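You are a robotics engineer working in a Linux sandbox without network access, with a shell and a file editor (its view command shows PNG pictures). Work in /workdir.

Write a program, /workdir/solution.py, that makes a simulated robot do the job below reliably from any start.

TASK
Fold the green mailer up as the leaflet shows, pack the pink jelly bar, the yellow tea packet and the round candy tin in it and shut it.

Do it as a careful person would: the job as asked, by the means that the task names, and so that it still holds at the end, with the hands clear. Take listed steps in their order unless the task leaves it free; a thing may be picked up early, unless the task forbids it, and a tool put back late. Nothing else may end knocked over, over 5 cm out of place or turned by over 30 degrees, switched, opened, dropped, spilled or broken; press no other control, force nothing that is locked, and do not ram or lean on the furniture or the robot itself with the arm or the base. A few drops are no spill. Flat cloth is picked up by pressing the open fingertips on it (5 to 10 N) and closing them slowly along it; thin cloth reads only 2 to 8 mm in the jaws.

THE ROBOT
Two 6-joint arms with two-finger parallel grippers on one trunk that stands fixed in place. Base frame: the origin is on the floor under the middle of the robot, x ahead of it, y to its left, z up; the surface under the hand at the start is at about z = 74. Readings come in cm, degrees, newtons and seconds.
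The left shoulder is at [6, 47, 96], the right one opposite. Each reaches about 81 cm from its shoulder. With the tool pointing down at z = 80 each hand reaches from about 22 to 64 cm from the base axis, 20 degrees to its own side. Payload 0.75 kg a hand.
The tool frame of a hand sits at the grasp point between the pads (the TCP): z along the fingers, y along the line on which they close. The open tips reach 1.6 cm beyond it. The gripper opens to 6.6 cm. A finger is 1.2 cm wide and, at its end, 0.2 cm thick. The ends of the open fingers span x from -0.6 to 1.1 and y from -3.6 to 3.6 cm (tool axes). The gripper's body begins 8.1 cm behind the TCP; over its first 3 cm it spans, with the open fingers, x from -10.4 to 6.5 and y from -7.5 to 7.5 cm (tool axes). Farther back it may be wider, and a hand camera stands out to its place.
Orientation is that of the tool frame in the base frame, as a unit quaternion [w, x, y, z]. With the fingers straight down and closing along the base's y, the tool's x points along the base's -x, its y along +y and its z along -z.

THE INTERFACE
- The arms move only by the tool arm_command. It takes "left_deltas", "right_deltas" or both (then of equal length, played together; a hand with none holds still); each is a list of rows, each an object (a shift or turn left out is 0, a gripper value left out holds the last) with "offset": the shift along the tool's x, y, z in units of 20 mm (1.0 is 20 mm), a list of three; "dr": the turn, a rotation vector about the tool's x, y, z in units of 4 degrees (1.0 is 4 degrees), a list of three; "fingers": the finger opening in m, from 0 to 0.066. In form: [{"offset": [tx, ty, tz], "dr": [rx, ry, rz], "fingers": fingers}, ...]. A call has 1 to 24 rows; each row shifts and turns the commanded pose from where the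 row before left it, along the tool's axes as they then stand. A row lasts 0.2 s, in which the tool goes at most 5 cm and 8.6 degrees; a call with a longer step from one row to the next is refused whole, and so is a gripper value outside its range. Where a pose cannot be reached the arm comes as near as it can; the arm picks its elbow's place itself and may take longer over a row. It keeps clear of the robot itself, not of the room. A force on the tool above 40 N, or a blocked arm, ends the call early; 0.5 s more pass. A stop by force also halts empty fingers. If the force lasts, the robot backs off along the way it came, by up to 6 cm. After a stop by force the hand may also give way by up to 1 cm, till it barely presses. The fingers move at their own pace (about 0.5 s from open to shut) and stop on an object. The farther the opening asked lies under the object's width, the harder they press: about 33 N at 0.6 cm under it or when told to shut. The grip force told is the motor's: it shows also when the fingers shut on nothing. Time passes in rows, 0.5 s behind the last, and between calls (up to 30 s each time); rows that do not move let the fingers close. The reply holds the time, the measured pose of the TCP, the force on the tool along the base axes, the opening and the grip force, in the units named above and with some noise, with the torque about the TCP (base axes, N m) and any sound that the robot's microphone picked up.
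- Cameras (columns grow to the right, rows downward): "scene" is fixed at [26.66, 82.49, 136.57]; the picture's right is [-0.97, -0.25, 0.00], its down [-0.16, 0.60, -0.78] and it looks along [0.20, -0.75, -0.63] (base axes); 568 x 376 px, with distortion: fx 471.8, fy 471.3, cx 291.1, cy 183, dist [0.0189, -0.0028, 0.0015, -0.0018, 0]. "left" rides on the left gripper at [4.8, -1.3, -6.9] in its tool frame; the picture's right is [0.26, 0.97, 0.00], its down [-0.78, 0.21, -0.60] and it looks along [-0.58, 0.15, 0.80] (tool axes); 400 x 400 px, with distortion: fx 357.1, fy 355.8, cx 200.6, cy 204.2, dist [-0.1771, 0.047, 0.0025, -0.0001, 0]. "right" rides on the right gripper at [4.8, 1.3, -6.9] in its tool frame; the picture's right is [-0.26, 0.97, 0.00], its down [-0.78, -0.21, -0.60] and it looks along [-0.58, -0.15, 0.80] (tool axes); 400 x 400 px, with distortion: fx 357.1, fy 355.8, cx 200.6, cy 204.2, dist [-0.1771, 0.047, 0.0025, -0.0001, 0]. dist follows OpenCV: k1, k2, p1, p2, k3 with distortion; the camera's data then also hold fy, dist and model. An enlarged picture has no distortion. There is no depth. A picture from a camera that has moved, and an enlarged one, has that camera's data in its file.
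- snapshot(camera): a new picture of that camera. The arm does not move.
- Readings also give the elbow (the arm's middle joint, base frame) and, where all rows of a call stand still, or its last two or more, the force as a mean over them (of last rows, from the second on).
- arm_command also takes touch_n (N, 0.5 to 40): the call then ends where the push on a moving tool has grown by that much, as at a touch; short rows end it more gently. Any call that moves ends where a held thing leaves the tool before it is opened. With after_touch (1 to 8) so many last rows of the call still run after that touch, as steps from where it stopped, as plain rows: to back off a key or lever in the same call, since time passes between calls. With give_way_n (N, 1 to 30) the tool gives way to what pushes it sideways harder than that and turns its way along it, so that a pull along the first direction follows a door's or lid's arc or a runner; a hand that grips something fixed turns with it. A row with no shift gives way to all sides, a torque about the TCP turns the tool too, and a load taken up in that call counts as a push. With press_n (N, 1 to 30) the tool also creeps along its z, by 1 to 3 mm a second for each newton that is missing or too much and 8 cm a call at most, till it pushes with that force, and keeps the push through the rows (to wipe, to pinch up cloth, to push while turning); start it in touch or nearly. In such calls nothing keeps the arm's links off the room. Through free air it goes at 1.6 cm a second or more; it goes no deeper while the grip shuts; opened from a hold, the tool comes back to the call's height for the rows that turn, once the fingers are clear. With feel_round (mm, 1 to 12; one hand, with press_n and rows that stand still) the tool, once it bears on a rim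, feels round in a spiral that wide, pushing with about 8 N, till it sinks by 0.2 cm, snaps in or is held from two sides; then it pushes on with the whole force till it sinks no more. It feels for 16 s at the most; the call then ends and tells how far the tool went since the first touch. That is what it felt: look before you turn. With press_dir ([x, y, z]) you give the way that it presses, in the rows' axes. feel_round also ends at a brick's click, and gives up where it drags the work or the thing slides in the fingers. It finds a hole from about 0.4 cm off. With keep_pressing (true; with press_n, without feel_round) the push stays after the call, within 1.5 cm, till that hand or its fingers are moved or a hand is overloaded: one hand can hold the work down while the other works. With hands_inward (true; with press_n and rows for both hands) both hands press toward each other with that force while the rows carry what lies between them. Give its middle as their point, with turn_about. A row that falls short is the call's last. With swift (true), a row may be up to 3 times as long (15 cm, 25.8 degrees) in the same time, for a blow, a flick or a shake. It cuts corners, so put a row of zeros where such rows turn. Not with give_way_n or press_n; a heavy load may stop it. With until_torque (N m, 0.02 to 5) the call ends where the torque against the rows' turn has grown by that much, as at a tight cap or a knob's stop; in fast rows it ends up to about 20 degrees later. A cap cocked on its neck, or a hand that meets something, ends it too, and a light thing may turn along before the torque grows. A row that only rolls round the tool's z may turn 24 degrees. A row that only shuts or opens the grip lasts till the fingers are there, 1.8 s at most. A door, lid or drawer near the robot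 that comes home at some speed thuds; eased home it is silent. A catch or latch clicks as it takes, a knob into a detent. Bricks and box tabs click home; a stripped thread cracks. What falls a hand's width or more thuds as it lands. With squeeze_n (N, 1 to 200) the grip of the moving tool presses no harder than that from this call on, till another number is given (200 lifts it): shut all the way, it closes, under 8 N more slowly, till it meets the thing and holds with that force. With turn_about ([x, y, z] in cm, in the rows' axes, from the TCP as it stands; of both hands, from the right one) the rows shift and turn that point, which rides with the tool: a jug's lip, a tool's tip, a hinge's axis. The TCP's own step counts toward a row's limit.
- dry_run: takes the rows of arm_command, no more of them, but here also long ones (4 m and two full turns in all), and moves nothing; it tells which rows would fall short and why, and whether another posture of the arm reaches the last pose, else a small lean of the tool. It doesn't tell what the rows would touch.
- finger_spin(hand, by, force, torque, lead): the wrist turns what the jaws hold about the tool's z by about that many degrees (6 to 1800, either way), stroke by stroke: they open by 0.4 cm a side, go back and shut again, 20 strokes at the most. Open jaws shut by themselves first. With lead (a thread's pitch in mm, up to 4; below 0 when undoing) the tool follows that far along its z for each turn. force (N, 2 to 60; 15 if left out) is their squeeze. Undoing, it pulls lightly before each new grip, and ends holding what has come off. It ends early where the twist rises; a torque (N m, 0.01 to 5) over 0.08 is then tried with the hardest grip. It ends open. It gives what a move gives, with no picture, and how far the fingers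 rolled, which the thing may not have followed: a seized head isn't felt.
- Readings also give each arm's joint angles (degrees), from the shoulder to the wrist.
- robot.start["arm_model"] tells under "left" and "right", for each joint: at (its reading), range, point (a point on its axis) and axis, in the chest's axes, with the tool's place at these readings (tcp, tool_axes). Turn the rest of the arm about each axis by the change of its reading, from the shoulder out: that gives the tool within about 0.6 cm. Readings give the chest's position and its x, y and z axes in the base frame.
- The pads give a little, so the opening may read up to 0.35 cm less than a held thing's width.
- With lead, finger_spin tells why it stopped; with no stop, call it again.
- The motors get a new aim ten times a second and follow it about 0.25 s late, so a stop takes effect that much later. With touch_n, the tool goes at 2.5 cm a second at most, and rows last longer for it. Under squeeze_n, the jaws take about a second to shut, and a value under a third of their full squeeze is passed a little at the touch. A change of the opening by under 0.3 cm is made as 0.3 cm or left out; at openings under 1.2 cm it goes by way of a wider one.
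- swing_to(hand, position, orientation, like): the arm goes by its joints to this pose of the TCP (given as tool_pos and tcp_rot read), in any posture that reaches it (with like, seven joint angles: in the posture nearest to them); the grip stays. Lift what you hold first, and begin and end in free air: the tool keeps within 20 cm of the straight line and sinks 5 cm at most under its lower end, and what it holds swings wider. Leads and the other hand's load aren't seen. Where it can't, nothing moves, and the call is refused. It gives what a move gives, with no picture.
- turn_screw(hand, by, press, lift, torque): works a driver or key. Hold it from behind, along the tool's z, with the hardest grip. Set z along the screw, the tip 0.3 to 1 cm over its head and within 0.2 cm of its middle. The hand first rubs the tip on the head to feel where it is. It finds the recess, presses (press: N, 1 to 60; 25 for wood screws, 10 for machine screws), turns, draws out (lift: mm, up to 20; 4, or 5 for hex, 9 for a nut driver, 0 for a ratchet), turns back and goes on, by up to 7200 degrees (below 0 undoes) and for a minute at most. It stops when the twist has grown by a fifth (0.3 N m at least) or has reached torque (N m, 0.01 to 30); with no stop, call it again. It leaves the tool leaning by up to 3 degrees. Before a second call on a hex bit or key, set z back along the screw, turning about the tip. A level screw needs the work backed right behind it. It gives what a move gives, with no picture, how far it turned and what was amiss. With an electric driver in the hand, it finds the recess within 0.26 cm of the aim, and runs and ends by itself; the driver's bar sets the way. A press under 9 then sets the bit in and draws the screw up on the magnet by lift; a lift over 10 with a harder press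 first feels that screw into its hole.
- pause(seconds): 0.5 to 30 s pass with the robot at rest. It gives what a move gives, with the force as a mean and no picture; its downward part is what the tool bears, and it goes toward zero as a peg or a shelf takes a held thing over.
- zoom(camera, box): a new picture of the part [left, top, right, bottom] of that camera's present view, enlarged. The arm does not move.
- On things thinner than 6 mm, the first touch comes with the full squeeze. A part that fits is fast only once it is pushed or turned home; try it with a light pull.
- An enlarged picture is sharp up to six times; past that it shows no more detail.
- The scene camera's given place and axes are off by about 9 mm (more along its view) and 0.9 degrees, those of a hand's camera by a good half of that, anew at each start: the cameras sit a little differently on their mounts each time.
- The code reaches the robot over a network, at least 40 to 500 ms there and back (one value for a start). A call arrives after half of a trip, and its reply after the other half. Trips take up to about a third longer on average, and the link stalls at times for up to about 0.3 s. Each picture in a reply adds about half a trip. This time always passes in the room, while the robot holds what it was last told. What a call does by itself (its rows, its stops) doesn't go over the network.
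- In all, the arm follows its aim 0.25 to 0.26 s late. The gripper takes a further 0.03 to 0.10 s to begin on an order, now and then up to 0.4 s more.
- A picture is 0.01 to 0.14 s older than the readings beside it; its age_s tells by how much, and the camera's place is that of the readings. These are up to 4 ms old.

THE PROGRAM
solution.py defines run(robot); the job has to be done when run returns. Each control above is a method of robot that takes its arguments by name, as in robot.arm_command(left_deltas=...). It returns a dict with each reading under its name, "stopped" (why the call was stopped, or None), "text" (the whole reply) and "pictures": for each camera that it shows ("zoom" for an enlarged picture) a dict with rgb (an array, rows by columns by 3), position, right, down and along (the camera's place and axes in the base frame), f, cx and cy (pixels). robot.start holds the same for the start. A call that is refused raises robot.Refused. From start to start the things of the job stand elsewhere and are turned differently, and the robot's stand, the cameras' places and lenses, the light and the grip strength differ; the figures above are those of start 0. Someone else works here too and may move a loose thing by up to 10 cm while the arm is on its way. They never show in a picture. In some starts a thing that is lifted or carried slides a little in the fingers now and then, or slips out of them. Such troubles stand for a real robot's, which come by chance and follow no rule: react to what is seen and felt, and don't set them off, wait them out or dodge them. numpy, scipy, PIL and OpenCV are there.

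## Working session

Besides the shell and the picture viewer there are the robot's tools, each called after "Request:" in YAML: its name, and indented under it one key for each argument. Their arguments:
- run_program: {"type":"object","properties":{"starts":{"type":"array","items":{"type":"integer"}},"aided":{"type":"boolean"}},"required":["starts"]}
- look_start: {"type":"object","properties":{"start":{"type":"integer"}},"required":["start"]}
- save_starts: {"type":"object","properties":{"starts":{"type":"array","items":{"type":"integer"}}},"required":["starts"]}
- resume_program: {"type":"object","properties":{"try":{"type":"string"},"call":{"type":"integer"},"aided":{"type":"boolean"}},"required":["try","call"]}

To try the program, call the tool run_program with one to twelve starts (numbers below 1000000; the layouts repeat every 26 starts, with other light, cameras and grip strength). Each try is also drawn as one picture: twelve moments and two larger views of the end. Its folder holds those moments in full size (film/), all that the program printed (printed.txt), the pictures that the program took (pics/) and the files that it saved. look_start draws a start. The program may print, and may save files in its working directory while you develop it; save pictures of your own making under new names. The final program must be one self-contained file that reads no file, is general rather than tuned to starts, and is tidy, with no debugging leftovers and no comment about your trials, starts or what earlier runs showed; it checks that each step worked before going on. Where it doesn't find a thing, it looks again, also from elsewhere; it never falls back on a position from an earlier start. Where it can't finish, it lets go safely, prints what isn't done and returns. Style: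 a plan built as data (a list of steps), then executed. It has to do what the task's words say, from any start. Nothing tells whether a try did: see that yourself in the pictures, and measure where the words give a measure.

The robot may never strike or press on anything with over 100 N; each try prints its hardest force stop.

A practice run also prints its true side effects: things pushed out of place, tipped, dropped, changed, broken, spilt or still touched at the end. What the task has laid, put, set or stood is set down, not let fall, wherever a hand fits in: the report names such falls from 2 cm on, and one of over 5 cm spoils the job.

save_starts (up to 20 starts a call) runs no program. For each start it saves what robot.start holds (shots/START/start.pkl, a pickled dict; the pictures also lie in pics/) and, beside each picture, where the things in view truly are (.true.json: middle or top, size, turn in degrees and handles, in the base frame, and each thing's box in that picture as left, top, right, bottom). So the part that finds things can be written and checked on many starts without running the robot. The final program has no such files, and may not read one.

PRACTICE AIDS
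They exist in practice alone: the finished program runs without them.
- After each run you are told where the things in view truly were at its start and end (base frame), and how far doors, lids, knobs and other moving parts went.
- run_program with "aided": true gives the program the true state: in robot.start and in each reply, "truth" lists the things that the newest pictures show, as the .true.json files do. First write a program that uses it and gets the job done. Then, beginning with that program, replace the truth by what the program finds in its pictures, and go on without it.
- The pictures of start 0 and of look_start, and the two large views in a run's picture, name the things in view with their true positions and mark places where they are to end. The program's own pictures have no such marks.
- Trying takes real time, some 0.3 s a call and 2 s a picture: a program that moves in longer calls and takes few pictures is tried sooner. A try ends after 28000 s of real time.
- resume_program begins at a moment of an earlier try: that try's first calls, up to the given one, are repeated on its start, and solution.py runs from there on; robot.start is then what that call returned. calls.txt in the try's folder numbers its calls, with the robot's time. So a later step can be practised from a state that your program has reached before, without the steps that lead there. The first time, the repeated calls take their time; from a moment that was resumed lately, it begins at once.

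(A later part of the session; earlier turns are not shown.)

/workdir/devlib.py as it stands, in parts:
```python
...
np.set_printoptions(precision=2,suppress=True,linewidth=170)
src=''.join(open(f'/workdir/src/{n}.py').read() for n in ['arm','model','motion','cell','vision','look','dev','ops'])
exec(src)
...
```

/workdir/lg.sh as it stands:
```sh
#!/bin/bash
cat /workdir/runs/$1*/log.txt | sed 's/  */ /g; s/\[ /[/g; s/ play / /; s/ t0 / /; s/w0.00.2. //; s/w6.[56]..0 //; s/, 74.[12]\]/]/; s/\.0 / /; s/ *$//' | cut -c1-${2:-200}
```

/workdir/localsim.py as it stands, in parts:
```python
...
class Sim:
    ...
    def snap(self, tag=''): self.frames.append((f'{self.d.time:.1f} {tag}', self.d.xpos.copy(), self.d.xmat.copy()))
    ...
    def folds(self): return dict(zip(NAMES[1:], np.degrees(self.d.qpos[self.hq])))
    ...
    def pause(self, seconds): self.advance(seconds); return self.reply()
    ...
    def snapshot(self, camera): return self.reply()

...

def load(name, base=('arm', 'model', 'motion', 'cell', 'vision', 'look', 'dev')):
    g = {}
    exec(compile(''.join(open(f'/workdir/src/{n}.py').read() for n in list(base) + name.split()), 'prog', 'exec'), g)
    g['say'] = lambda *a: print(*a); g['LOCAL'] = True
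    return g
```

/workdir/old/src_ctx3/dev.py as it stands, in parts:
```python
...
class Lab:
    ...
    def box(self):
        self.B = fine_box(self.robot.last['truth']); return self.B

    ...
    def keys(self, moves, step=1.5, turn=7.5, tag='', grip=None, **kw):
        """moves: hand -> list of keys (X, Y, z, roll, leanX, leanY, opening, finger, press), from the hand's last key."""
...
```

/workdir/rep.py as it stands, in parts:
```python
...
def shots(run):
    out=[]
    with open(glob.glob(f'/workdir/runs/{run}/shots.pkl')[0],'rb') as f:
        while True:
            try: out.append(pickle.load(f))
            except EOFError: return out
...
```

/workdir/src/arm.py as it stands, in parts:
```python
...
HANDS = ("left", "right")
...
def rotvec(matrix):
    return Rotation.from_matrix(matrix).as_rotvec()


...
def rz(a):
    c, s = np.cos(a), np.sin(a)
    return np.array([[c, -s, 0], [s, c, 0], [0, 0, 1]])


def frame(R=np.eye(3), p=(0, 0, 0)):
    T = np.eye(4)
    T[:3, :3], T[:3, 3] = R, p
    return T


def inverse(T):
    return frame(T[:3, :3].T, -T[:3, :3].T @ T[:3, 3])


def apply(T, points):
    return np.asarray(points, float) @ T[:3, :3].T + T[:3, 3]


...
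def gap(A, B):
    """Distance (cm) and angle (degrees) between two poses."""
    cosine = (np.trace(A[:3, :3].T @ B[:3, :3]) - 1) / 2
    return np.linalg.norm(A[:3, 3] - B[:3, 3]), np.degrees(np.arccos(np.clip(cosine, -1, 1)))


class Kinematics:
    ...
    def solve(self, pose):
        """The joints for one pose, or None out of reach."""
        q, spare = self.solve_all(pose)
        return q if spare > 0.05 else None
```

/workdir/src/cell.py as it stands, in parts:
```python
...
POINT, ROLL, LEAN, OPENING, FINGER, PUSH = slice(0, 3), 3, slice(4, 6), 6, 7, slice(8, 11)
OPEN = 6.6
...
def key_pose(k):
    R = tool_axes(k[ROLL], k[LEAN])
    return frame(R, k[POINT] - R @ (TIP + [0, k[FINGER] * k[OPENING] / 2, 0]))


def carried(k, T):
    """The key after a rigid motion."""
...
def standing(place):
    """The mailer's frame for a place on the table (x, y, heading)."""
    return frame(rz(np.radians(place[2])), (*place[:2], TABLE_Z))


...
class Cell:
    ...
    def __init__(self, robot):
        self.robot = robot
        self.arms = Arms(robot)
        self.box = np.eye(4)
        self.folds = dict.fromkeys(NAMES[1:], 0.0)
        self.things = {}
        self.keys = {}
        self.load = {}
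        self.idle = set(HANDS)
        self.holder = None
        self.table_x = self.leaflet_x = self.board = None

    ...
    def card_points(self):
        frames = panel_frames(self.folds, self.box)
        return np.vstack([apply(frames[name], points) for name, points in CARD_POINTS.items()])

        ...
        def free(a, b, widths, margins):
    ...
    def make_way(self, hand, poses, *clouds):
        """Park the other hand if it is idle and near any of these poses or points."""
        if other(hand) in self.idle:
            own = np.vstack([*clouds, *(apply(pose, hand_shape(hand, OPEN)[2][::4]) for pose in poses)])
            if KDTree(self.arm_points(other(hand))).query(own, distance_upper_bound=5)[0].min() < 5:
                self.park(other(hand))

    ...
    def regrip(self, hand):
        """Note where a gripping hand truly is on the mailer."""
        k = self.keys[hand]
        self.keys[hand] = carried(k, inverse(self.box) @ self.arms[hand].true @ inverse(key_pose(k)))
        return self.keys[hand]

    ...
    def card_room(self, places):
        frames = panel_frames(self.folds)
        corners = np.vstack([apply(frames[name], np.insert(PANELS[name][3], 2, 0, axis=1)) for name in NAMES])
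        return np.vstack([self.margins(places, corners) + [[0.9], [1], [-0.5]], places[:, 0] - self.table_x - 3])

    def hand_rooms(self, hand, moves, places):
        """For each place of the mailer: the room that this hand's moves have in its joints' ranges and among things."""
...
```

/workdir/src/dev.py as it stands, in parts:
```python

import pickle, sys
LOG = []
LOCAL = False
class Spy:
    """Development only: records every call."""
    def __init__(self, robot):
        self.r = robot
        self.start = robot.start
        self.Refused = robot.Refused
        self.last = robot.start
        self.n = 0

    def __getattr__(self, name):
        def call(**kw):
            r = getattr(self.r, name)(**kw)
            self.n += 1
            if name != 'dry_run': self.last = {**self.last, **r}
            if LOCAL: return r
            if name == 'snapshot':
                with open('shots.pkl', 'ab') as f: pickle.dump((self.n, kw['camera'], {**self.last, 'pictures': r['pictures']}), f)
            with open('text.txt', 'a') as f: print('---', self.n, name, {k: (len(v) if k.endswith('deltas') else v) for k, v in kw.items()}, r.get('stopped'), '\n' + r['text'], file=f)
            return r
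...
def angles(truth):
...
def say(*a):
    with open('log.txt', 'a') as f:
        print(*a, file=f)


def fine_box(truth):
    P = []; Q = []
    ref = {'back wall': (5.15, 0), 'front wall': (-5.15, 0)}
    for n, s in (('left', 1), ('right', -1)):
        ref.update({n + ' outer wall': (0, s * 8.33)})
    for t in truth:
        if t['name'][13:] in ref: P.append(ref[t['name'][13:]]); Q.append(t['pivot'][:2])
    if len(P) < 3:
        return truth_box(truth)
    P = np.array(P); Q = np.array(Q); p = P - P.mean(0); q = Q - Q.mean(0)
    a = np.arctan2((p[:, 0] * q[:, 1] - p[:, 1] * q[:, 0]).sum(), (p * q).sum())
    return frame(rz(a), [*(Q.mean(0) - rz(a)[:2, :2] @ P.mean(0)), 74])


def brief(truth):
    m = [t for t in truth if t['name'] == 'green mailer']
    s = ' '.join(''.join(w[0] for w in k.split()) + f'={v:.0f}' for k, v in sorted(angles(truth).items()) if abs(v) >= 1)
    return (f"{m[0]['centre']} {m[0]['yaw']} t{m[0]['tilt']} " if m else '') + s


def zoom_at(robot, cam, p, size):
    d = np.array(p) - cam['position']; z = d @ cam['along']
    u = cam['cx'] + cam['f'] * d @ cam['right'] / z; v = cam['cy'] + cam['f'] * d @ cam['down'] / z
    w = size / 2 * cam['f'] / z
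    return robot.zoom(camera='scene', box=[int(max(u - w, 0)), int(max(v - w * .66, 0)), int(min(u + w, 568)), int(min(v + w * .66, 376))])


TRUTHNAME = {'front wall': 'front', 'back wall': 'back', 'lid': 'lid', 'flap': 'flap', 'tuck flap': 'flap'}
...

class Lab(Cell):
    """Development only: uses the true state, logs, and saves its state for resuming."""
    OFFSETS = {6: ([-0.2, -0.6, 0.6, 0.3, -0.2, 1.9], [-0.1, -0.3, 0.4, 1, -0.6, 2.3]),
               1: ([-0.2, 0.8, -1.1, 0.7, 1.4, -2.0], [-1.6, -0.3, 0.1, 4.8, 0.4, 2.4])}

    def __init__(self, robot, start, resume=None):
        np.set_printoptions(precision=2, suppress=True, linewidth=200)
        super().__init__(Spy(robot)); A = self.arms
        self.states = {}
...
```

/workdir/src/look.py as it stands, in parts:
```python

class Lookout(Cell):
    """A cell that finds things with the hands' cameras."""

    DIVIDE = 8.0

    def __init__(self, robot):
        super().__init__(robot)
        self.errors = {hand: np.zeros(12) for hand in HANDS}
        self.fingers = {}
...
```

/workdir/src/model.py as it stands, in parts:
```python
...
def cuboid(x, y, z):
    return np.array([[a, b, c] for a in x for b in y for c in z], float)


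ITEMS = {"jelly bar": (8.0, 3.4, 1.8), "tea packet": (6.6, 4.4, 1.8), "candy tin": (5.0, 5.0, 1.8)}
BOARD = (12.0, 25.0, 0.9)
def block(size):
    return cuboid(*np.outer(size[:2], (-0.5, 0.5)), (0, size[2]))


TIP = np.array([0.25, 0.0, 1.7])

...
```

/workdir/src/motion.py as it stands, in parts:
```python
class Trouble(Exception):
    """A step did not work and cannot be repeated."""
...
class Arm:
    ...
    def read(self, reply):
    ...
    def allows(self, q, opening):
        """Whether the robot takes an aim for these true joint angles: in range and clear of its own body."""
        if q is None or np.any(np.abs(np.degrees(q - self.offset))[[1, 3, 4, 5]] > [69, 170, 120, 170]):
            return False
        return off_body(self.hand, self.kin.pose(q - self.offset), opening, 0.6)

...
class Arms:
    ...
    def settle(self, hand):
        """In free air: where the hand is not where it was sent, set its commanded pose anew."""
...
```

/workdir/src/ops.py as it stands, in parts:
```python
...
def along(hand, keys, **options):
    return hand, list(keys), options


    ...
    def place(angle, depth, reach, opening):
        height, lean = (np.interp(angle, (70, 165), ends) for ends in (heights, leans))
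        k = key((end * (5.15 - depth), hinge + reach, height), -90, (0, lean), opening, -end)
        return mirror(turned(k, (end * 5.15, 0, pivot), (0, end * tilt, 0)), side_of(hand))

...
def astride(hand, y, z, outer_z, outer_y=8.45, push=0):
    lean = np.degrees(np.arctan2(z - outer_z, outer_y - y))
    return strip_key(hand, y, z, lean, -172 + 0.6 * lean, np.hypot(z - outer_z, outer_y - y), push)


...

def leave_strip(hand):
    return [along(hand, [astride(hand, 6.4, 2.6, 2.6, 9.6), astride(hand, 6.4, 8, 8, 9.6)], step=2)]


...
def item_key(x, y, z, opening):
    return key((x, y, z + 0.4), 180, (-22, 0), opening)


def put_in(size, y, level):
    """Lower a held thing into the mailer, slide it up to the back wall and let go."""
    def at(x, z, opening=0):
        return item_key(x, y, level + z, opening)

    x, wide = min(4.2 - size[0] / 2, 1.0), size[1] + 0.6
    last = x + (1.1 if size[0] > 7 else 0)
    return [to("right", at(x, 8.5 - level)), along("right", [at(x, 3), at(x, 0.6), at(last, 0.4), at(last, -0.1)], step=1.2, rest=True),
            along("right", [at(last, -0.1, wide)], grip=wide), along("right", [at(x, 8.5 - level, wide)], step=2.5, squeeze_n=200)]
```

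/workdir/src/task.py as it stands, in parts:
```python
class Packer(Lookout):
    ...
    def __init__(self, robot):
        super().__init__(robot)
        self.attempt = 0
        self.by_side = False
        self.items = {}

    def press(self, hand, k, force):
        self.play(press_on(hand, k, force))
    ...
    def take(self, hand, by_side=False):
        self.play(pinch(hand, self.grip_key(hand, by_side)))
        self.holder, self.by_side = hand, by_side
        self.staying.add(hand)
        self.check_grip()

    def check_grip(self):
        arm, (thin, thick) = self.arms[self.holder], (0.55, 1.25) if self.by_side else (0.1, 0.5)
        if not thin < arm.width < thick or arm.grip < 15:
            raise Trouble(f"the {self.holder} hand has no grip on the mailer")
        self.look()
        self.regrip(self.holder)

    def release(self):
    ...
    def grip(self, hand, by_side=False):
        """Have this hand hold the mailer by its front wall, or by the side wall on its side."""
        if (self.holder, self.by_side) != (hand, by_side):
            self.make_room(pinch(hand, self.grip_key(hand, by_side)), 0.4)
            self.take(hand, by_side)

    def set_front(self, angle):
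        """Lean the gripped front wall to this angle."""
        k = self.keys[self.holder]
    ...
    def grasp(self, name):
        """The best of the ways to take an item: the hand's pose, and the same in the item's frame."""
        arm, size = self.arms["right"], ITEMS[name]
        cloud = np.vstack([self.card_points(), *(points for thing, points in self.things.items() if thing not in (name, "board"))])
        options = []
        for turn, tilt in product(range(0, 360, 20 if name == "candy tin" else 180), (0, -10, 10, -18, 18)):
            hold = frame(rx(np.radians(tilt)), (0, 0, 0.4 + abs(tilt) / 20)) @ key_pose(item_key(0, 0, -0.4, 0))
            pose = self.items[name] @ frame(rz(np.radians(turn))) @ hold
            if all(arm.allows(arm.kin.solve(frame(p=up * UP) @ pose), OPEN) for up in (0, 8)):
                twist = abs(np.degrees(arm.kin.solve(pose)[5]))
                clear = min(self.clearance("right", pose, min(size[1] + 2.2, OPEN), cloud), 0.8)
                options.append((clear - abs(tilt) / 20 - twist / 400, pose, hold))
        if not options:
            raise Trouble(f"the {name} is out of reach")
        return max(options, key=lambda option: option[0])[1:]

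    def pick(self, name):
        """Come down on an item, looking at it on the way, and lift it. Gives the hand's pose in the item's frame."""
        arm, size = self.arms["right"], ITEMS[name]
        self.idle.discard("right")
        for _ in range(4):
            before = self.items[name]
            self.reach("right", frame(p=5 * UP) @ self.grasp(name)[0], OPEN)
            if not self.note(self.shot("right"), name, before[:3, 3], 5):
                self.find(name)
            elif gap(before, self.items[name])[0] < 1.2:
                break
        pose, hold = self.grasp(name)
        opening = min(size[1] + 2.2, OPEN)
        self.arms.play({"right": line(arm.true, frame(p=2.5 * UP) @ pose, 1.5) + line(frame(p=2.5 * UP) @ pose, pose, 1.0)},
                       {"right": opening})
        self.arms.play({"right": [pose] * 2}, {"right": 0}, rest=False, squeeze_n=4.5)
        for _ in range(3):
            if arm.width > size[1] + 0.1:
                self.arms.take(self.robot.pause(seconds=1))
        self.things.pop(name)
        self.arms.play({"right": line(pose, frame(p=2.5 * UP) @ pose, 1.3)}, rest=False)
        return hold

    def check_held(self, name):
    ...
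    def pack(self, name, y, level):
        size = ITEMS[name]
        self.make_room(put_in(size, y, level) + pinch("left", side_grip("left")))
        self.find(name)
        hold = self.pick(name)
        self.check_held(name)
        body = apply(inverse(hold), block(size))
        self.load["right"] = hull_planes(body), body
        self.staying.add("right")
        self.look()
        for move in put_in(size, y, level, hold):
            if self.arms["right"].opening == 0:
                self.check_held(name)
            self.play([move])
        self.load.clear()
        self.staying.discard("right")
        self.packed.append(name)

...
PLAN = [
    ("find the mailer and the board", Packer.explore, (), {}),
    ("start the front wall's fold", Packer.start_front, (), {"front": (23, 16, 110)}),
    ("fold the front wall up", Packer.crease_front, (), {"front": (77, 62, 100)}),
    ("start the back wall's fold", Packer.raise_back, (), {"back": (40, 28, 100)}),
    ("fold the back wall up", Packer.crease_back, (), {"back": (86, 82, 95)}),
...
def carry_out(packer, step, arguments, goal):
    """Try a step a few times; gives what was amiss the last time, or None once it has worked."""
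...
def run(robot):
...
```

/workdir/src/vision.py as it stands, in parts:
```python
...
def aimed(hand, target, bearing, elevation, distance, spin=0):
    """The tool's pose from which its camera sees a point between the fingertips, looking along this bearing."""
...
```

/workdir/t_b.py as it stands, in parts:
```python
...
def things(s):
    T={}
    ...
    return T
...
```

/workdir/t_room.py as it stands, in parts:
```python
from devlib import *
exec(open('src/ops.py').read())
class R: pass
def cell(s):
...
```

```bash
cd /workdir && python - <<'E'
s=open('src/task.py').read()
s=s.replace('''        self.items = {}

    def press''','''        self.front_rest = 0
        self.items = {}
        self.packed = []

    def press''')
s=s.replace('''        self.holder, self.by_side = hand, by_side
        self.staying.add(hand)
        self.check_grip()
''','''        self.holder, self.by_side, self.front_rest = hand, by_side, self.folds["front"]
        self.staying.add(hand)
        self.check_grip()
        self.look()
        self.regrip(hand)
''')
s=s.replace('''has no grip on the mailer")
        self.look()
        self.regrip(self.holder)
''','''has no grip on the mailer")
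''')
s=s.replace('''            self.take(hand, by_side)

    def set_front''','''            self.take(hand, by_side)
        self.check_grip()

    def set_front''')
s=s.replace('''"""The best of the ways to take an item: the hand's pose, and the same in the item's frame."""''','''"""The hand's pose for the best of the ways to take an item."""''')
s=s.replace("twist / 400, pose, hold))","twist / 400, pose))").replace("key=lambda option: option[0])[1:]","key=lambda option: option[0])[1]")
s=s.replace(''' and lift it. Gives the hand's pose in the item's frame."""''',''' and lift it."""''')
s=s.replace("self.grasp(name)[0]","self.grasp(name)").replace("pose, hold = self.grasp(name)","pose = self.grasp(name)").replace("        return hold\n","")
s=s.replace("        hold = self.pick(name)\n","        self.pick(name)\n").replace("apply(inverse(hold), block(size))","apply(inverse(key_pose(item_key(0, 0, 0, 0))), block(size))").replace("put_in(size, y, level, hold)","put_in(size, y, level)")
open('src/task.py','w').write(s)

s=open('src/cell.py').read()
s=s.replace("        self.holder = None\n","        self.staying = set()\n        self.holder = None\n")
open('src/cell.py','w').write(s)

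s=open('src/model.py').read()
s=s.replace('''TIP = np.array''','''def slab(size):
    """Points on the top of a block."""
    return cuboid(*(np.linspace(-side / 2, side / 2, int(side / 0.7) + 2) for side in size[:2]), size[2:])


TIP = np.array''')
open('src/model.py','w').write(s)

s=open('src/ops.py').read()
s=s.replace('''def leave_strip''','''def lower_strip(hand, width):
    return [along(hand, [astride(hand, 8.45 - width, 2.6, 2.6), astride(hand, 8.45 - width, 1.4, 1.6)])]


def leave_strip''')
open('src/ops.py','w').write(s)

s=open('src/look.py').read()
s=s.replace('''class Lookout(Cell):''','''# Ways to look at a point, the best first: bearing, elevation and distance.
FROM_SIDE = {"left": [(-70, 48, 41), (-55, 52, 40), (-85, 56, 38), (-40, 60, 38), (-60, 70, 38), (-60, 42, 47)],
             "right": [(80, 48, 41), (65, 50, 42), (75, 42, 47), (95, 55, 38), (50, 58, 38), (60, 70, 38)]}
FROM_ABOVE = [(bearing, elevation, distance) for elevation, distance in ((80, 42), (80, 35), (70, 38), (62, 40))
              for bearing in (30, 60, 0, 90)]


class Lookout(Cell):''')
s+='''
    def turn_to(self, hand, target, ways):
        """Bring a hand's camera to look at a point in the first of these ways that is free."""
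        arm = self.arms[hand]
        for way in ways:
            pose = aimed(hand, target, *way)
            if arm.opening == OPEN and np.all(np.array(gap(arm.true, pose)) < (4, 3)):
                break
            if arm.allows(arm.kin.solve(pose), OPEN):
                with suppress(Trouble):
                    self.make_way(hand, [pose])
                    self.reach(hand, pose, OPEN)
                    break
        else:
            raise Trouble(f"the {hand} hand finds no place to look from")
        self.idle.add(hand)

    def look(self, *parts):
        """See with the free hands where the mailer stands and how it is folded; the named parts may have moved far."""
        seeing, before = [], self.box
        for hand in sorted(set(HANDS) - self.staying, key=lambda hand: (hand in self.idle, hand)):
            with suppress(Trouble):
                self.turn_to(hand, self.card_points().mean(axis=0), FROM_SIDE[hand])
                seeing.append(hand)
        if not seeing:
            raise Trouble("no camera gets a view of the mailer")
        self.estimate([self.shot(hand) for hand in seeing], parts)
        for hand in self.staying:
            self.keys[hand] = carried(self.keys[hand], inverse(self.box) @ before)
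'''
open('src/look.py','w').write(s)

s=open('src/dev.py').read()
a=s.index('class Lab(Cell)')
s=s[:a].replace("""                with open('shots.pkl', 'ab') as f: pickle.dump((self.n, kw['camera'], {**self.last, 'pictures': r['pictures']}), f)
""","""                self.shots[kw['camera']] = {**self.last, 'pictures': r['pictures']}
""").replace("        self.n = 0\n","        self.n = 0\n        self.shots = {}\n")
s=s.replace('''def fine_box(truth):''','''def detail(*a):
    if LOCAL: return say(*a)
    with open('detail.txt', 'a') as f:
        print(*a, file=f)


def fine_box(truth):''')
s+='''ITEMNAME = {'jelly bar': 'pink jelly bar', 'tea packet': 'yellow tea packet', 'candy tin': 'round candy tin'}


class Lab(Packer):
    """Development only: logs, records looks, may use the true state, and saves its state for resuming."""
    MODE = 'truth'
    SKIP = ('robot', 'arms')

    def __init__(self, robot, resume=None):
        np.set_printoptions(precision=2, suppress=True, linewidth=200)
        super().__init__(Spy(robot))
        self.number, self.shift, self.t0 = 0, np.eye(4), time.process_time()
        self.aided = 'truth' in robot.start
        if resume:
            state, arms, self.robot.n = pickle.load(open(glob.glob(f'/workdir/runs/{resume[0]}*/state{resume[1]}.pkl')[0], 'rb'))
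            self.__dict__.update({k: v for k, v in state.items() if k not in ('t0', 'aided')})
            for h in HANDS: self.arms[h].__dict__.update({k: v for k, v in arms[h].items()})
            self.arms.take({**robot.start, 'text': ''}) if 'left_tool_pos' in robot.start else None
        else:
            self.cam = {k: v for k, v in robot.start['pictures']['scene'].items() if k != 'rgb'}
        if not LOCAL: pickle.dump(robot.start, open('start.pkl', 'wb'))

    def save(self):
        if LOCAL: return
        if 'left_tool_pos' not in self.robot.newest: self.arms.take(self.robot.pause(seconds=0.5))
        state = {k: v for k, v in self.__dict__.items() if k not in self.SKIP}
        pickle.dump((state, {h: {k: v for k, v in self.arms[h].__dict__.items() if k != 'kin'} for h in HANDS}, self.robot.n), open(f'state{self.number}.pkl', 'wb'))

    def truth(self):
        """The true state of all that the hands' newest pictures and an enlarged scene picture show."""
        found = {t['name']: t for r in self.robot.shots.values() if r['time'] == self.robot.last['time'] for t in r.get('truth', [])}
        if not LOCAL: found.update({t['name']: t for t in zoom_at(self.robot, self.cam, self.card_points().mean(axis=0), 46).get('truth', [])})
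        else: found = {t['name']: t for t in self.robot.last['truth']}
        return list(found.values())

    def explore(self):
        if not LOCAL:
            super().explore()
            if self.aided:
                self.robot.snapshot(camera='scene'); self.shift = self.box @ inverse(fine_box(self.robot.last['truth']))
                say('miss', self.box[:2, 3] - fine_box(self.robot.last['truth'])[:2, 3], np.degrees(rotvec(self.shift[:3, :3])[2]).round(1))
            say('found', self.place(), self.table_x, self.leaflet_x, self.board[:2, 3], *(np.degrees(self.arms[h].offset).round(1) for h in HANDS))
            return
        t = self.robot.last['truth']; self.box = fine_box(t); b = [x for x in t if 'board' in x['name']][0]
        for h in HANDS: self.arms.settle(h)
        x = self.card_points()[:, 0]
        self.board, self.table_x, self.leaflet_x = standing((*b['centre'][:2], b['yaw'])), min(x.min(), 20), max(59, x.max())
        self.things['board'] = apply(self.board, slab(BOARD))

    def shot(self, hand):
        if LOCAL: return None
        view = super().shot(hand); view.raw = self.robot.shots[hand]
        return view

    def estimate(self, views, parts):
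        prior = self.box, dict(self.folds)
        t = self.truth() if self.aided else []
        if not LOCAL:
            with open('looks.pkl', 'ab') as f:
                pickle.dump(dict(n=self.robot.n, number=self.number, raws={v.hand: v.raw for v in views}, box=prior[0], folds=prior[1], parts=parts, truth=t, shift=self.shift,
                                 staying=set(self.staying), holder=self.holder, by_side=self.by_side, keys=dict(self.keys)), f)
        true = {TRUTHNAME[k]: v for k, v in angles(t).items()}
        if self.MODE == 'truth':
            self.box = self.shift @ fine_box(t); self.folds.update(true)
            d = inverse(prior[0]) @ self.box
            detail(self.robot.n, 'LOOK', parts, 'moved', d[:2, 3], round(np.degrees(np.arctan2(d[1, 0], d[0, 0])), 1), brief(t))
            return
        super().estimate(views, parts)
        if self.aided:
            d = inverse(self.shift @ fine_box(t)) @ self.box
            detail(self.robot.n, 'LOOK', parts, 'miss', d[:2, 3], round(np.degrees(np.arctan2(d[1, 0], d[0, 0])), 1), {k: round(self.folds[k] - v) for k, v in true.items() if abs(self.folds[k] - v) > 3}, brief(t))
        else: detail(self.robot.n, 'LOOK', parts, self.place(), short(self.folds))

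    def note(self, view, name, near, span):
        t = [t for t in self.robot.last.get('truth', []) if t['name'] == ITEMNAME[name]]
        if LOCAL:
            self.items[name] = frame(rz(np.radians(t[0]['yaw'])), (*t[0]['centre'][:2], t[0]['centre'][2] - 0.9)); self.things[name] = apply(self.items[name], slab(ITEMS[name]))
            return True
        found = super().note(view, name, near, span)
        with open('items.pkl', 'ab') as f: pickle.dump((self.robot.n, name, near, span, view.raw, t), f)
        P = self.items.get(name)
        detail(self.robot.n, 'ITEM', name, found and (P[:3, 3], round(np.degrees(np.arctan2(P[1, 0], P[0, 0])))), [(x['centre'], x['yaw']) for x in t])
        return found

    def log(self, h, tag=''):
        r = self.robot.last
        w = self.arms[h].width / 2; T = inverse(self.box) @ self.arms[h].true; f = self.keys[h][FINGER] if h in self.keys else 0
        detail(self.robot.n, r['time'], tag, h[0], apply(T, TIP + [0, f * w, 0]), f'w{2*w:.2f}/{r[h + "_gripper_force"]:.0f}', np.round(self.box[:3, :3].T @ self.arms[h].force).astype(int), brief(r.get('truth', [])), r.get('touch', ''), 'CLICK' if 'click' in r['text'] else '')
        if LOCAL: self.robot.r.snap(f'{self.robot.n} {tag}')

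    def follow(self, hand, keys, *a, **kw):
        try: super().follow(hand, keys, *a, **kw)
        except Stopped as e: self.log(hand, 'STOP ' + str(e)); detail(self.robot.last['text'][-400:]); raise
        self.log(hand, 'go')

    def travel(self, hand, k):
        super().travel(hand, k); self.log(hand, 'to')

    def reach(self, hand, pose, opening):
        try: super().reach(hand, pose, opening)
        except Trouble as e: detail(self.robot.n, 'REACH', hand, pose[:3, 3], repr(e)); raise
        if self.robot.last.get('touch'): detail('TOUCH on the way', hand, self.robot.last['touch'])

    def park(self, hand):
        super().park(hand); detail(self.robot.n, 'park', hand)

    def slide(self, place):
        detail('slide', self.place(), '->', place); super().slide(place); self.log('left', 'slid')

    def drag(self, place, *a):
        detail('drag', self.place(), '->', place); super().drag(place, *a); self.log(self.holder, 'dragged')

    def spot(self, moves, *a):
        t = time.process_time(); p, room = super().spot(moves, *a)
        tight = lambda rows, names: {n: round(float(v[0]), 1) for n, v in zip(names.split(), rows) if v[0] < 1.5}
        detail('spot', p, f'{room:.1f} {time.process_time() - t:.1f}s', *(tight(self.hand_rooms(h, moves, p[None]), 'reach j2 roll pitch body leaflet board edge') for h in HANDS), tight(self.card_room(p[None]), 'body leaflet board edge'))
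        return p, room

    def verify(self, goal):
        super().verify(goal)

    def let_all_go(self):
        e = sys.exc_info()[1]
        say('  !', self.robot.n, repr(e)[:150], [f.name for f in traceback.extract_tb(e.__traceback__)[1:4]]); detail('TROUBLE', repr(e))
        super().let_all_go()


def short(folds):
    return ' '.join(''.join(w[0] for w in k.split()) + 'l' * (k == 'flap') + f'={v:.0f}' for k, v in folds.items() if abs(v) >= 3)


def develop(robot, resume=None, first=0, last=99, mode='truth', prepare=None):
    Lab.MODE = mode
    c = Lab(robot, resume)
    if prepare: prepare(c)
    try:
        for c.number in range(c.number if resume else first, min(last + 1, len(PLAN))):
            words, *step = PLAN[c.number]
            c.save(); detail('==', c.number, words); n = c.robot.n
            amiss = carry_out(c, *step)
            say(c.number, f'[{n}]', words[:28], 'FAILED' if amiss else f'x{c.attempt + 1}', f"t={c.robot.last['time']:.0f} cpu={time.process_time() - c.t0:.0f}", c.place().round().astype(int), short({k: c.folds[k] for k in step[2]}))
            if amiss: break
        else:
            c.number += 1; c.save()
        if last >= len(PLAN) - 1 or amiss:
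            for h in HANDS:
                with suppress(Trouble): c.park(h)
        if not LOCAL and c.aided: say('end', brief(c.truth()))
    except Exception:
        say(traceback.format_exc()[-900:])
    return c
'''
s=s.replace("import pickle, sys","import glob, pickle, sys, time, traceback").replace("            self.n += 1\n","            self.n += 1; self.newest = r\n").replace("        self.last = robot.start\n","        self.last = self.newest = robot.start\n")
open('src/dev.py','w').write(s)
E
cat > mk.sh <<'E'
#!/bin/bash
# usage: ./mk.sh "arguments of develop()"   or   ./mk.sh final
cd /workdir/src
if [ "$1" = final ]; then cat arm.py model.py motion.py cell.py vision.py look.py ops.py task.py > ../solution.py; exit; fi
cat arm.py model.py motion.py cell.py vision.py look.py ops.py task.py dev.py $2 > ../solution.py
printf "\n\ndef run(robot):\n    develop(robot, $1)\n" >> ../solution.py
E
sed -i "s/\['arm','model','motion','cell','vision','look','dev','ops'\]/['arm','model','motion','cell','vision','look','ops','task','dev']/" devlib.py
sed -i "s/base=('arm', 'model', 'motion', 'cell', 'vision', 'look', 'dev')/base=('arm', 'model', 'motion', 'cell', 'vision', 'look', 'ops', 'task', 'dev')/" localsim.py
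mkdir -p old/x && mv src/x_* src/ident.py src/kin0.py old/x/ && sed -n 1,22p localsim.py && sed -n 66,102p localsim.py
cat > t_all.py <<'E'
from localsim import *
import sys
S=Sim(int(sys.argv[1])); g=load('')
t=time.time(); c=g['develop'](S,last=int(sys.argv[2])); print('real',round(time.time()-t))
E
timeout 550 python t_all.py 6 4 > v/l6.txt 2>&1; cat v/l6.txt | sed 's/  */ /g; s/\[ /[/g; s/, 74.1.\]/]/; s/ t0 / /; s/w0.00.2. //; s/w6.6..0 //; s/\[0 0 0\] //' | cut -c1-190
```

```text
"""My own rough model of the cell, for designing motions."""
import mujoco, pickle, json, time, copy
import numpy as np, cv2
from scipy.spatial import ConvexHull
from scipy.spatial.transform import Rotation
_g = {}
exec(''.join(open(f'/workdir/src/{n}.py').read() for n in ['arm', 'model']), _g)
globals().update({k: v for k, v in _g.items() if not k.startswith('__')})
KP = np.array([150, 265, 227, 30, 37, 10.4]); KV = KP * np.array([.13, .1, .1, .15, .15, .12])
TRUTHNAME = {'front': 'front wall', 'back': 'back wall', 'lid': 'lid', 'flap': 'flap'}
for s in ('left', 'right'):
    TRUTHNAME.update({s + ' front ear': s + ' front ear', s + ' back ear': s + ' back ear', s + ' wing': s + ' lid wing', s + ' outer': s + ' outer wall', s + ' top': s + ' wall top', s + ' inner': s + ' inner wall'})
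ITEMS = {'pink jelly bar': (8, 3.4, 1.8), 'yellow tea packet': (6.6, 4.4, 1.8), 'round candy tin': (5, 5, 1.8)}
PAR = dict(my=0.0077, mu=0.55, mut=0.4, muc=0.4, dens=0.05, latch=8, lock=False, lo=-60, hi=178, backyield=12)
def f3(v): return ' '.join(f'{x:.6g}' for x in np.ravel(v))
def quat(R): x, y, z, w = Rotation.from_matrix(R).as_quat(); return [w, x, y, z]
def crease_len(n):
    _, c, a, o = PANELS[n]; o = np.array(o); on = o[np.abs((o - c) @ a) < 0.01]
    return np.ptp(on @ np.array([a[1], -a[0]]))
def restof(m): return np.interp(m, [0, 16, 40, 96, 138, 180], [0, 0, 17, 47, 74, 100])

class Refused(Exception): pass
        def thing(name, c, yaw, pts, mass):
            return f'<body name="{name}" pos="{f3(np.array(c) / 100)}" quat="{f3(quat(rz(np.radians(yaw))))}"><freejoint/>' + mesh(name, pts, f'mass="{mass}" friction="0.5" contype="8" conaffinity="15"') + '</body>'
        things += thing('preserves board', [*b['centre'][:2], 74.45], b['yaw'], cuboid((-6, 6), (-12.5, 12.5), (-.45, .45)), .15)
        for k, (n, s) in enumerate(ITEMS.items()):
            t = T.get(n) or {'centre': [*(np.array(b['centre'][:2]) + rz(np.radians(b['yaw']))[:2, 1] * 8 * [0, 1, -1][k]), 75.8], 'yaw': b['yaw']}
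            if P.get('packed'): t = {'centre': [*(np.array(pose[:2]) + rz(np.radians(pose[2]))[:2, :2] @ [1, [2.3, -2.3, 0][k]]), [75.21, 75.21, 77.03][k]], 'yaw': pose[2]}
            pts = cuboid((-s[0] / 2, s[0] / 2), (-s[1] / 2, s[1] / 2), (-.9, .9)) if k < 2 else [[2.5 * np.cos(a), 2.5 * np.sin(a), z] for a in np.arange(24) * np.pi / 12 for z in (-.9, .9)]
            things += thing(n, t['centre'], t['yaw'], pts, .03)
        world = arm('left') + arm('right') + panel('floor') + things
        world += mesh('platform', cuboid((0, 17.3), (-60, 60), (74.6, 83.3)), 'contype="8" conaffinity="6"')
        world += mesh('leaflet', [[x, y, z] for y in (-15, 45) for x, z in ((max(59.3, pose[0] + 26.3), 74), (max(59.3, pose[0] + 26.3) + 20, 104), (105, 74))], 'contype="8" conaffinity="7"')
        eq = ''.join(f'<joint joint1="{h}f0" joint2="{h}f1" solref="0.004 1"/>' for h in HANDS)
        eq += ''.join(f'<connect name="{s} tab" body1="{s} inner" body2="floor" anchor="0 {sg * .2025} .0015" active="false" solref="0.01 1"/>' for s, sg in (('left', 1), ('right', -1)))
        eq += ''.join(f'<weld name="{h} {w}" body1="{h[0].upper()}.tool" body2="{w}" active="false" solref="0.004 1" solimp="0.98 0.995 0.001"/>' for h in HANDS for w in ('front', 'back', 'flap', 'floor'))
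        act = ''.join(f'<position name="{h}{k}" joint="{h}{k}" kp="{KP[k]}"/>' for h in HANDS for k in range(6)) + ''.join(f'<position name="{h}g" joint="{h}f0" kp="22000" forcerange="-66 66"/>' for h in HANDS)
        excl = ''.join(f'<exclude body1="{s_} {a}" body2="{b}"/>' for s_ in HANDS if (folds or {}).get(s_ + ' inner') == (90, 110) for a, bs in (('front ear', ('inner', 'outer', 'top')), ('back ear', ('inner', 'outer', 'top')), ('inner', ('floor', 'front', 'back')), ('outer', ('front', 'back'))) for b in [x if x in ('floor', 'front', 'back') else f'{s_} {x}' for x in bs])
        xml = f'''<mujoco><compiler angle="radian"/><option timestep="0.002" integrator="implicitfast" cone="elliptic" impratio="20"><flag multiccd="enable"/></option>
        <default><geom solref="0.004 1" solimp="0.98 0.995 0.001"/></default><asset>{"".join(meshes)}</asset>
        <worldbody><geom name="table" type="plane" size="2 2 .1" pos="0 0 .74" friction="{P["mut"]}" contype="8" conaffinity="15"/>{world}</worldbody><contact>{excl}</contact><equality>{eq}</equality><actuator>{act}</actuator></mujoco>'''
        self.m = M = mujoco.MjModel.from_xml_string(xml); self.d = D = mujoco.MjData(M)
        self.jq = {h: np.array([M.joint(f'{h}{k}').qposadr[0] for k in range(6)]) for h in HANDS}
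        self.jv = {h: np.array([M.joint(f'{h}{k}').dofadr[0] for k in range(6)]) for h in HANDS}
        self.hq = np.array([M.joint(n).qposadr[0] for n in NAMES[1:]]); self.hj = np.array([M.joint(n).id for n in NAMES[1:]])
        self.my = np.array([crease_len(n) for n in NAMES[1:]]) * P['my']
        self.rest = np.zeros(len(self.hq)); self.top = np.zeros(len(self.hq))
        for n, v in (folds or {}).items():
            k = NAMES.index(n) - 1; now, top = v if np.ndim(v) else (restof(v), v)
            D.qpos[self.hq[k]] = np.radians(now); self.top[k] = top; self.rest[k] = restof(top)
        self.aim, self.goal, self.w, self.wgoal, self.squeeze, self.hist = {}, {}, {}, {}, {}, []
        for h in HANDS:
            q = self.kin[h].joints(st[h + '_joint angles']); D.qpos[self.jq[h]] = q + self.offsets[h]
            self.aim[h] = self.kin[h].pose(q); self.goal[h] = q; self.w[h] = self.wgoal[h] = 6.6; self.squeeze[h] = 200
            for i in (0, 1): D.qpos[M.joint(f'{h}f{i}').qposadr[0]] = .033
        self.welded = {h: False for h in HANDS}; self.filt = {h: np.zeros(3) for h in HANDS}; self.touch = {}; self.frames = []; self.clicks = []; self.film = None
        mujoco.mj_forward(M, D); self.latch(); self.clicks = []; self.advance(0.3)
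        self.start = dict(self.reply(), arm_model=st['arm_model'], pictures=st['pictures']); self.start['chest position'] = st['chest position']

== 0 find the mailer and the board
Traceback (most recent call last):
 File "prog", line 2155, in develop
 File "prog", line 1905, in carry_out
 File "prog", line 1618, in explore
KeyError: 'scene'

real 1
```

```bash
cd /workdir && sed -i "s/            words, \*step = PLAN\[c.number\]/            words, *step = PLAN[c.number]; step[0] = getattr(Lab, step[0].__name__)/" src/dev.py && cat > c.sh <<'E'
#!/bin/bash
sed 's/  */ /g; s/\[ /[/g; s/, 74.1.\]/]/; s/ t0 / /; s/w0.00.2. //; s/w6.6..0 //; s/\[0 0 0\] //; s/ \]/]/g; s/{} //g; s/'"'"'//g; s/np.float64//g' | cut -c1-${1:-190}
E
chmod +x c.sh; timeout 550 python t_all.py 6 4 > v/l6.txt 2>&1; cat v/l6.txt | ./c.sh
```

```text
== 0 find the mailer and the board
0 [0] find the mailer and the boar x1 t=4 cpu=1 [32 3 -8] 
== 1 start the front walls fold
spot [33. 4.5 24.] 1.3 0.1s {leaflet: 1.3}
slide [32.1 3.1 -8.] -> [33. 4.5 24.]
7 17.2 slid l [-0.08 11.2 2.36] [32.81, 4.01] -76.1 L.f0|louter:4 L.f1|louter:6 R.f0|router:6 R.f1|router:3 
9 LOOK () moved [-0.38 -0.37] -10.1 [32.81, 4.01] -76.1 
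spot [33. 4.5 24.] 1.3 0.1s {leaflet: 1.3}
slide [32.81 4.01 13.92] -> [33. 4.5 24.]
14 39.9 slid l [0.04 11.17 2.35] [33.01, 4.34] -69.1 L.f0|louter:4 L.f1|louter:6 R.f0|router:6 R.f1|router:2 
16 LOOK () moved [-0.06 -0.14] -3.1 [33.01, 4.35] -69.1 
spot [33.01 4.35 20.92] 2.0 0.0s {leaflet: 1.0, board: 1.4}
17 54.0 to l [2.99 -4.48 2.5] [33.01, 4.35] -69.1 
18 56.6 go l [2.94 -4.38 0.45] [0 1 18] [33.01, 4.34] -69.1 L.f0|floor:8 L.f1|floor:12 
18 LOOK () moved [-0. -0.01] -0.0 [33.01, 4.34] -69.1 
TOUCH on the way right L.f0|floor:7 L.f1|floor:11
19 59.8 to r [-11.87 -6.34 1.57] [33.01, 4.34] -69.1 L.f0|floor:7 L.f1|floor:11 
20 62.1 go r [-10.75 -6.42 0.37] w6.65/3 [-5 0 0] [33.01, 4.34] -69.1 L.f0|floor:8 L.f1|floor:11 R.f0|front:5 R.f0|table:7 
21 63.7 go r [-10.6 -6.43 1.62] w6.64/2 [-5 0 -1] [33.02, 4.34] -69.0 fw=13 L.f0|floor:8 L.f1|floor:11 R.f0|front:5 
22 65.3 go r [-9.92 -6.44 3.33] w6.65/3 [-5 0 0] [33.02, 4.33] -69.0 fw=31 L.f0|floor:8 L.f1|floor:11 R.f0|front:5 
23 67.3 go r [-6.99 -6.81 5.05] [33.03, 4.33] -69.0 fw=18 L.f0|floor:9 L.f1|floor:13 R.f0|front:5 
24 68.9 go r [-10.87 -6.31 5.38] [33.03, 4.33] -69.0 fw=18 L.f0|floor:8 L.f1|floor:11 
25 71.0 go l [3. -4.49 2.72] [33.03, 4.33] -69.0 fw=18 L.f0|floor:8 L.f1|floor:11 
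27 LOOK (front,) moved [0.02 -0.02] 0.1 [33.03, 4.33] -69.0 fw=18
1 [2] start the front walls fold x1 t=79 cpu=19 [33 4 21] f=18
== 2 fold the front wall up
28 84.2 to l [3.69 3.01 2.55] [33.03, 4.33] -69.0 fw=18 
29 86.8 go l [3.67 3.11 0.48] [0 1 16] [33.03, 4.32] -69.0 fw=18 L.f0|floor:7 L.f1|floor:11 
29 LOOK () moved [-0. -0.01] -0.0 [33.03, 4.32] -69.0 fw=18
TOUCH on the way right L.f0|floor:6 L.f1|floor:10
30 90.5 to r [-11.87 -4.95 1.68] [33.03, 4.32] -69.0 fw=18 L.f0|floor:6 L.f1|floor:10 
31 93.1 go r [-5.97 -4.7 4.19] w5.02/1 [-3 1 0] [33.15, 4.3] -68.3 fw=79 L.f0|floor:8 L.f1|floor:12 R.f0|front:10 
32 94.9 go r [-1.85 -4.65 2.64] w3.53/2 [-4 -2 6] [33.16, 4.3] -68.2 fw=148 lfe=-5 rfe=-5 L.f0|floor:7 L.f1|floor:11 R.f0|front:8 floor|lfront ear:14 floor|rfront ear:14 lfront ear|louter:5 
33 96.7 go r [-6.63 -4.98 8.04] w3.50/0 [33.17, 4.3] -68.2 fw=80 L.f0|floor:7 L.f1|floor:11 R.f0|front:7 floor|lfront ear:13 floor|rfront ear:13 lfront ear|louter:4 rfront ear|router:4 
34 98.7 go l [3.69 3.01 2.74] [33.17, 4.3] -68.2 fw=80 L.f0|floor:7 L.f1|floor:10 
36 LOOK (front,) moved [0.12 -0.07] 0.8 [33.17, 4.3] -68.2 fw=80
2 [27] fold the front wall up x1 t=107 cpu=26 [33 4 22] f=80
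== 3 start the back walls fold
spot [33.17 4.3 21.8] 4.2 0.0s {leaflet: 0.9, board: 1.3}
37 110.4 to r [-6.37 -7.66 7.2] w3.80/0 [33.17, 4.3] -68.2 fw=80 
38 116.0 go r [-5.61 -4.51 2.73] w0.30/2 [4 0 1] [33.17, 4.3] -68.2 fw=80 R.f0|front R.f1|front:4 
 ! 38 Trouble(the right hand has no grip on the mailer) [raise_back, grip, take]
TROUBLE Trouble(the right hand has no grip on the mailer)
40 LOOK (back,) moved [0. 0.01] -0.0 [33.17, 4.3] -68.2 fw=80
spot [33.17 4.3 21.79] 4.2 0.0s {leaflet: 0.9, board: 1.3}
41 125.7 to r [-6.38 -7.66 7.2] w3.80/0 [33.17, 4.3] -68.2 fw=80 
42 131.3 go r [-5.61 -4.5 2.74] w0.30/2 [33.17, 4.31] -68.2 fw=80 R.f0|front:2 R.f1|front:2 
 ! 42 Trouble(the right hand has no grip on the mailer) [raise_back, grip, take]
TROUBLE Trouble(the right hand has no grip on the mailer)
44 LOOK (back,) moved [0.01 0.01] -0.0 [33.17, 4.31] -68.2 fw=80
spot [33.17 4.31 21.78] 4.2 0.0s {leaflet: 0.9, board: 1.3}
45 141.0 to r [-6.38 -7.66 7.2] w3.80/0 [33.17, 4.31] -68.2 fw=80 
46 146.6 go r [-5.6 -4.5 2.75] w0.30/2 [-3 0 0] [33.18, 4.32] -68.2 fw=80 R.f0|front:3 R.f1|front 
 ! 46 Trouble(the right hand has no grip on the mailer) [raise_back, grip, take]
TROUBLE Trouble(the right hand has no grip on the mailer)
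48 LOOK (back,) moved [0.01 0.01] -0.0 [33.18, 4.32] -68.2 fw=80
spot [33.18 4.32 21.78] 4.2 0.0s {leaflet: 0.9, board: 1.4}
49 156.2 to r [-6.39 -7.66 7.2] w3.80/0 [33.18, 4.32] -68.2 fw=80 
50 161.9 go r [-5.6 -4.5 2.75] w0.30/2 [-4 0 -1] [33.19, 4.33] -68.2 fw=80 R.f0|front:4 
 ! 50 Trouble(the right hand has no grip on the mailer) [raise_back, grip, take]
TROUBLE Trouble(the right hand has no grip on the mailer)
3 [36] start the back walls fold FAILED t=165 cpu=38 [33 4 22] 
52 park left
54 park right
real 40
```

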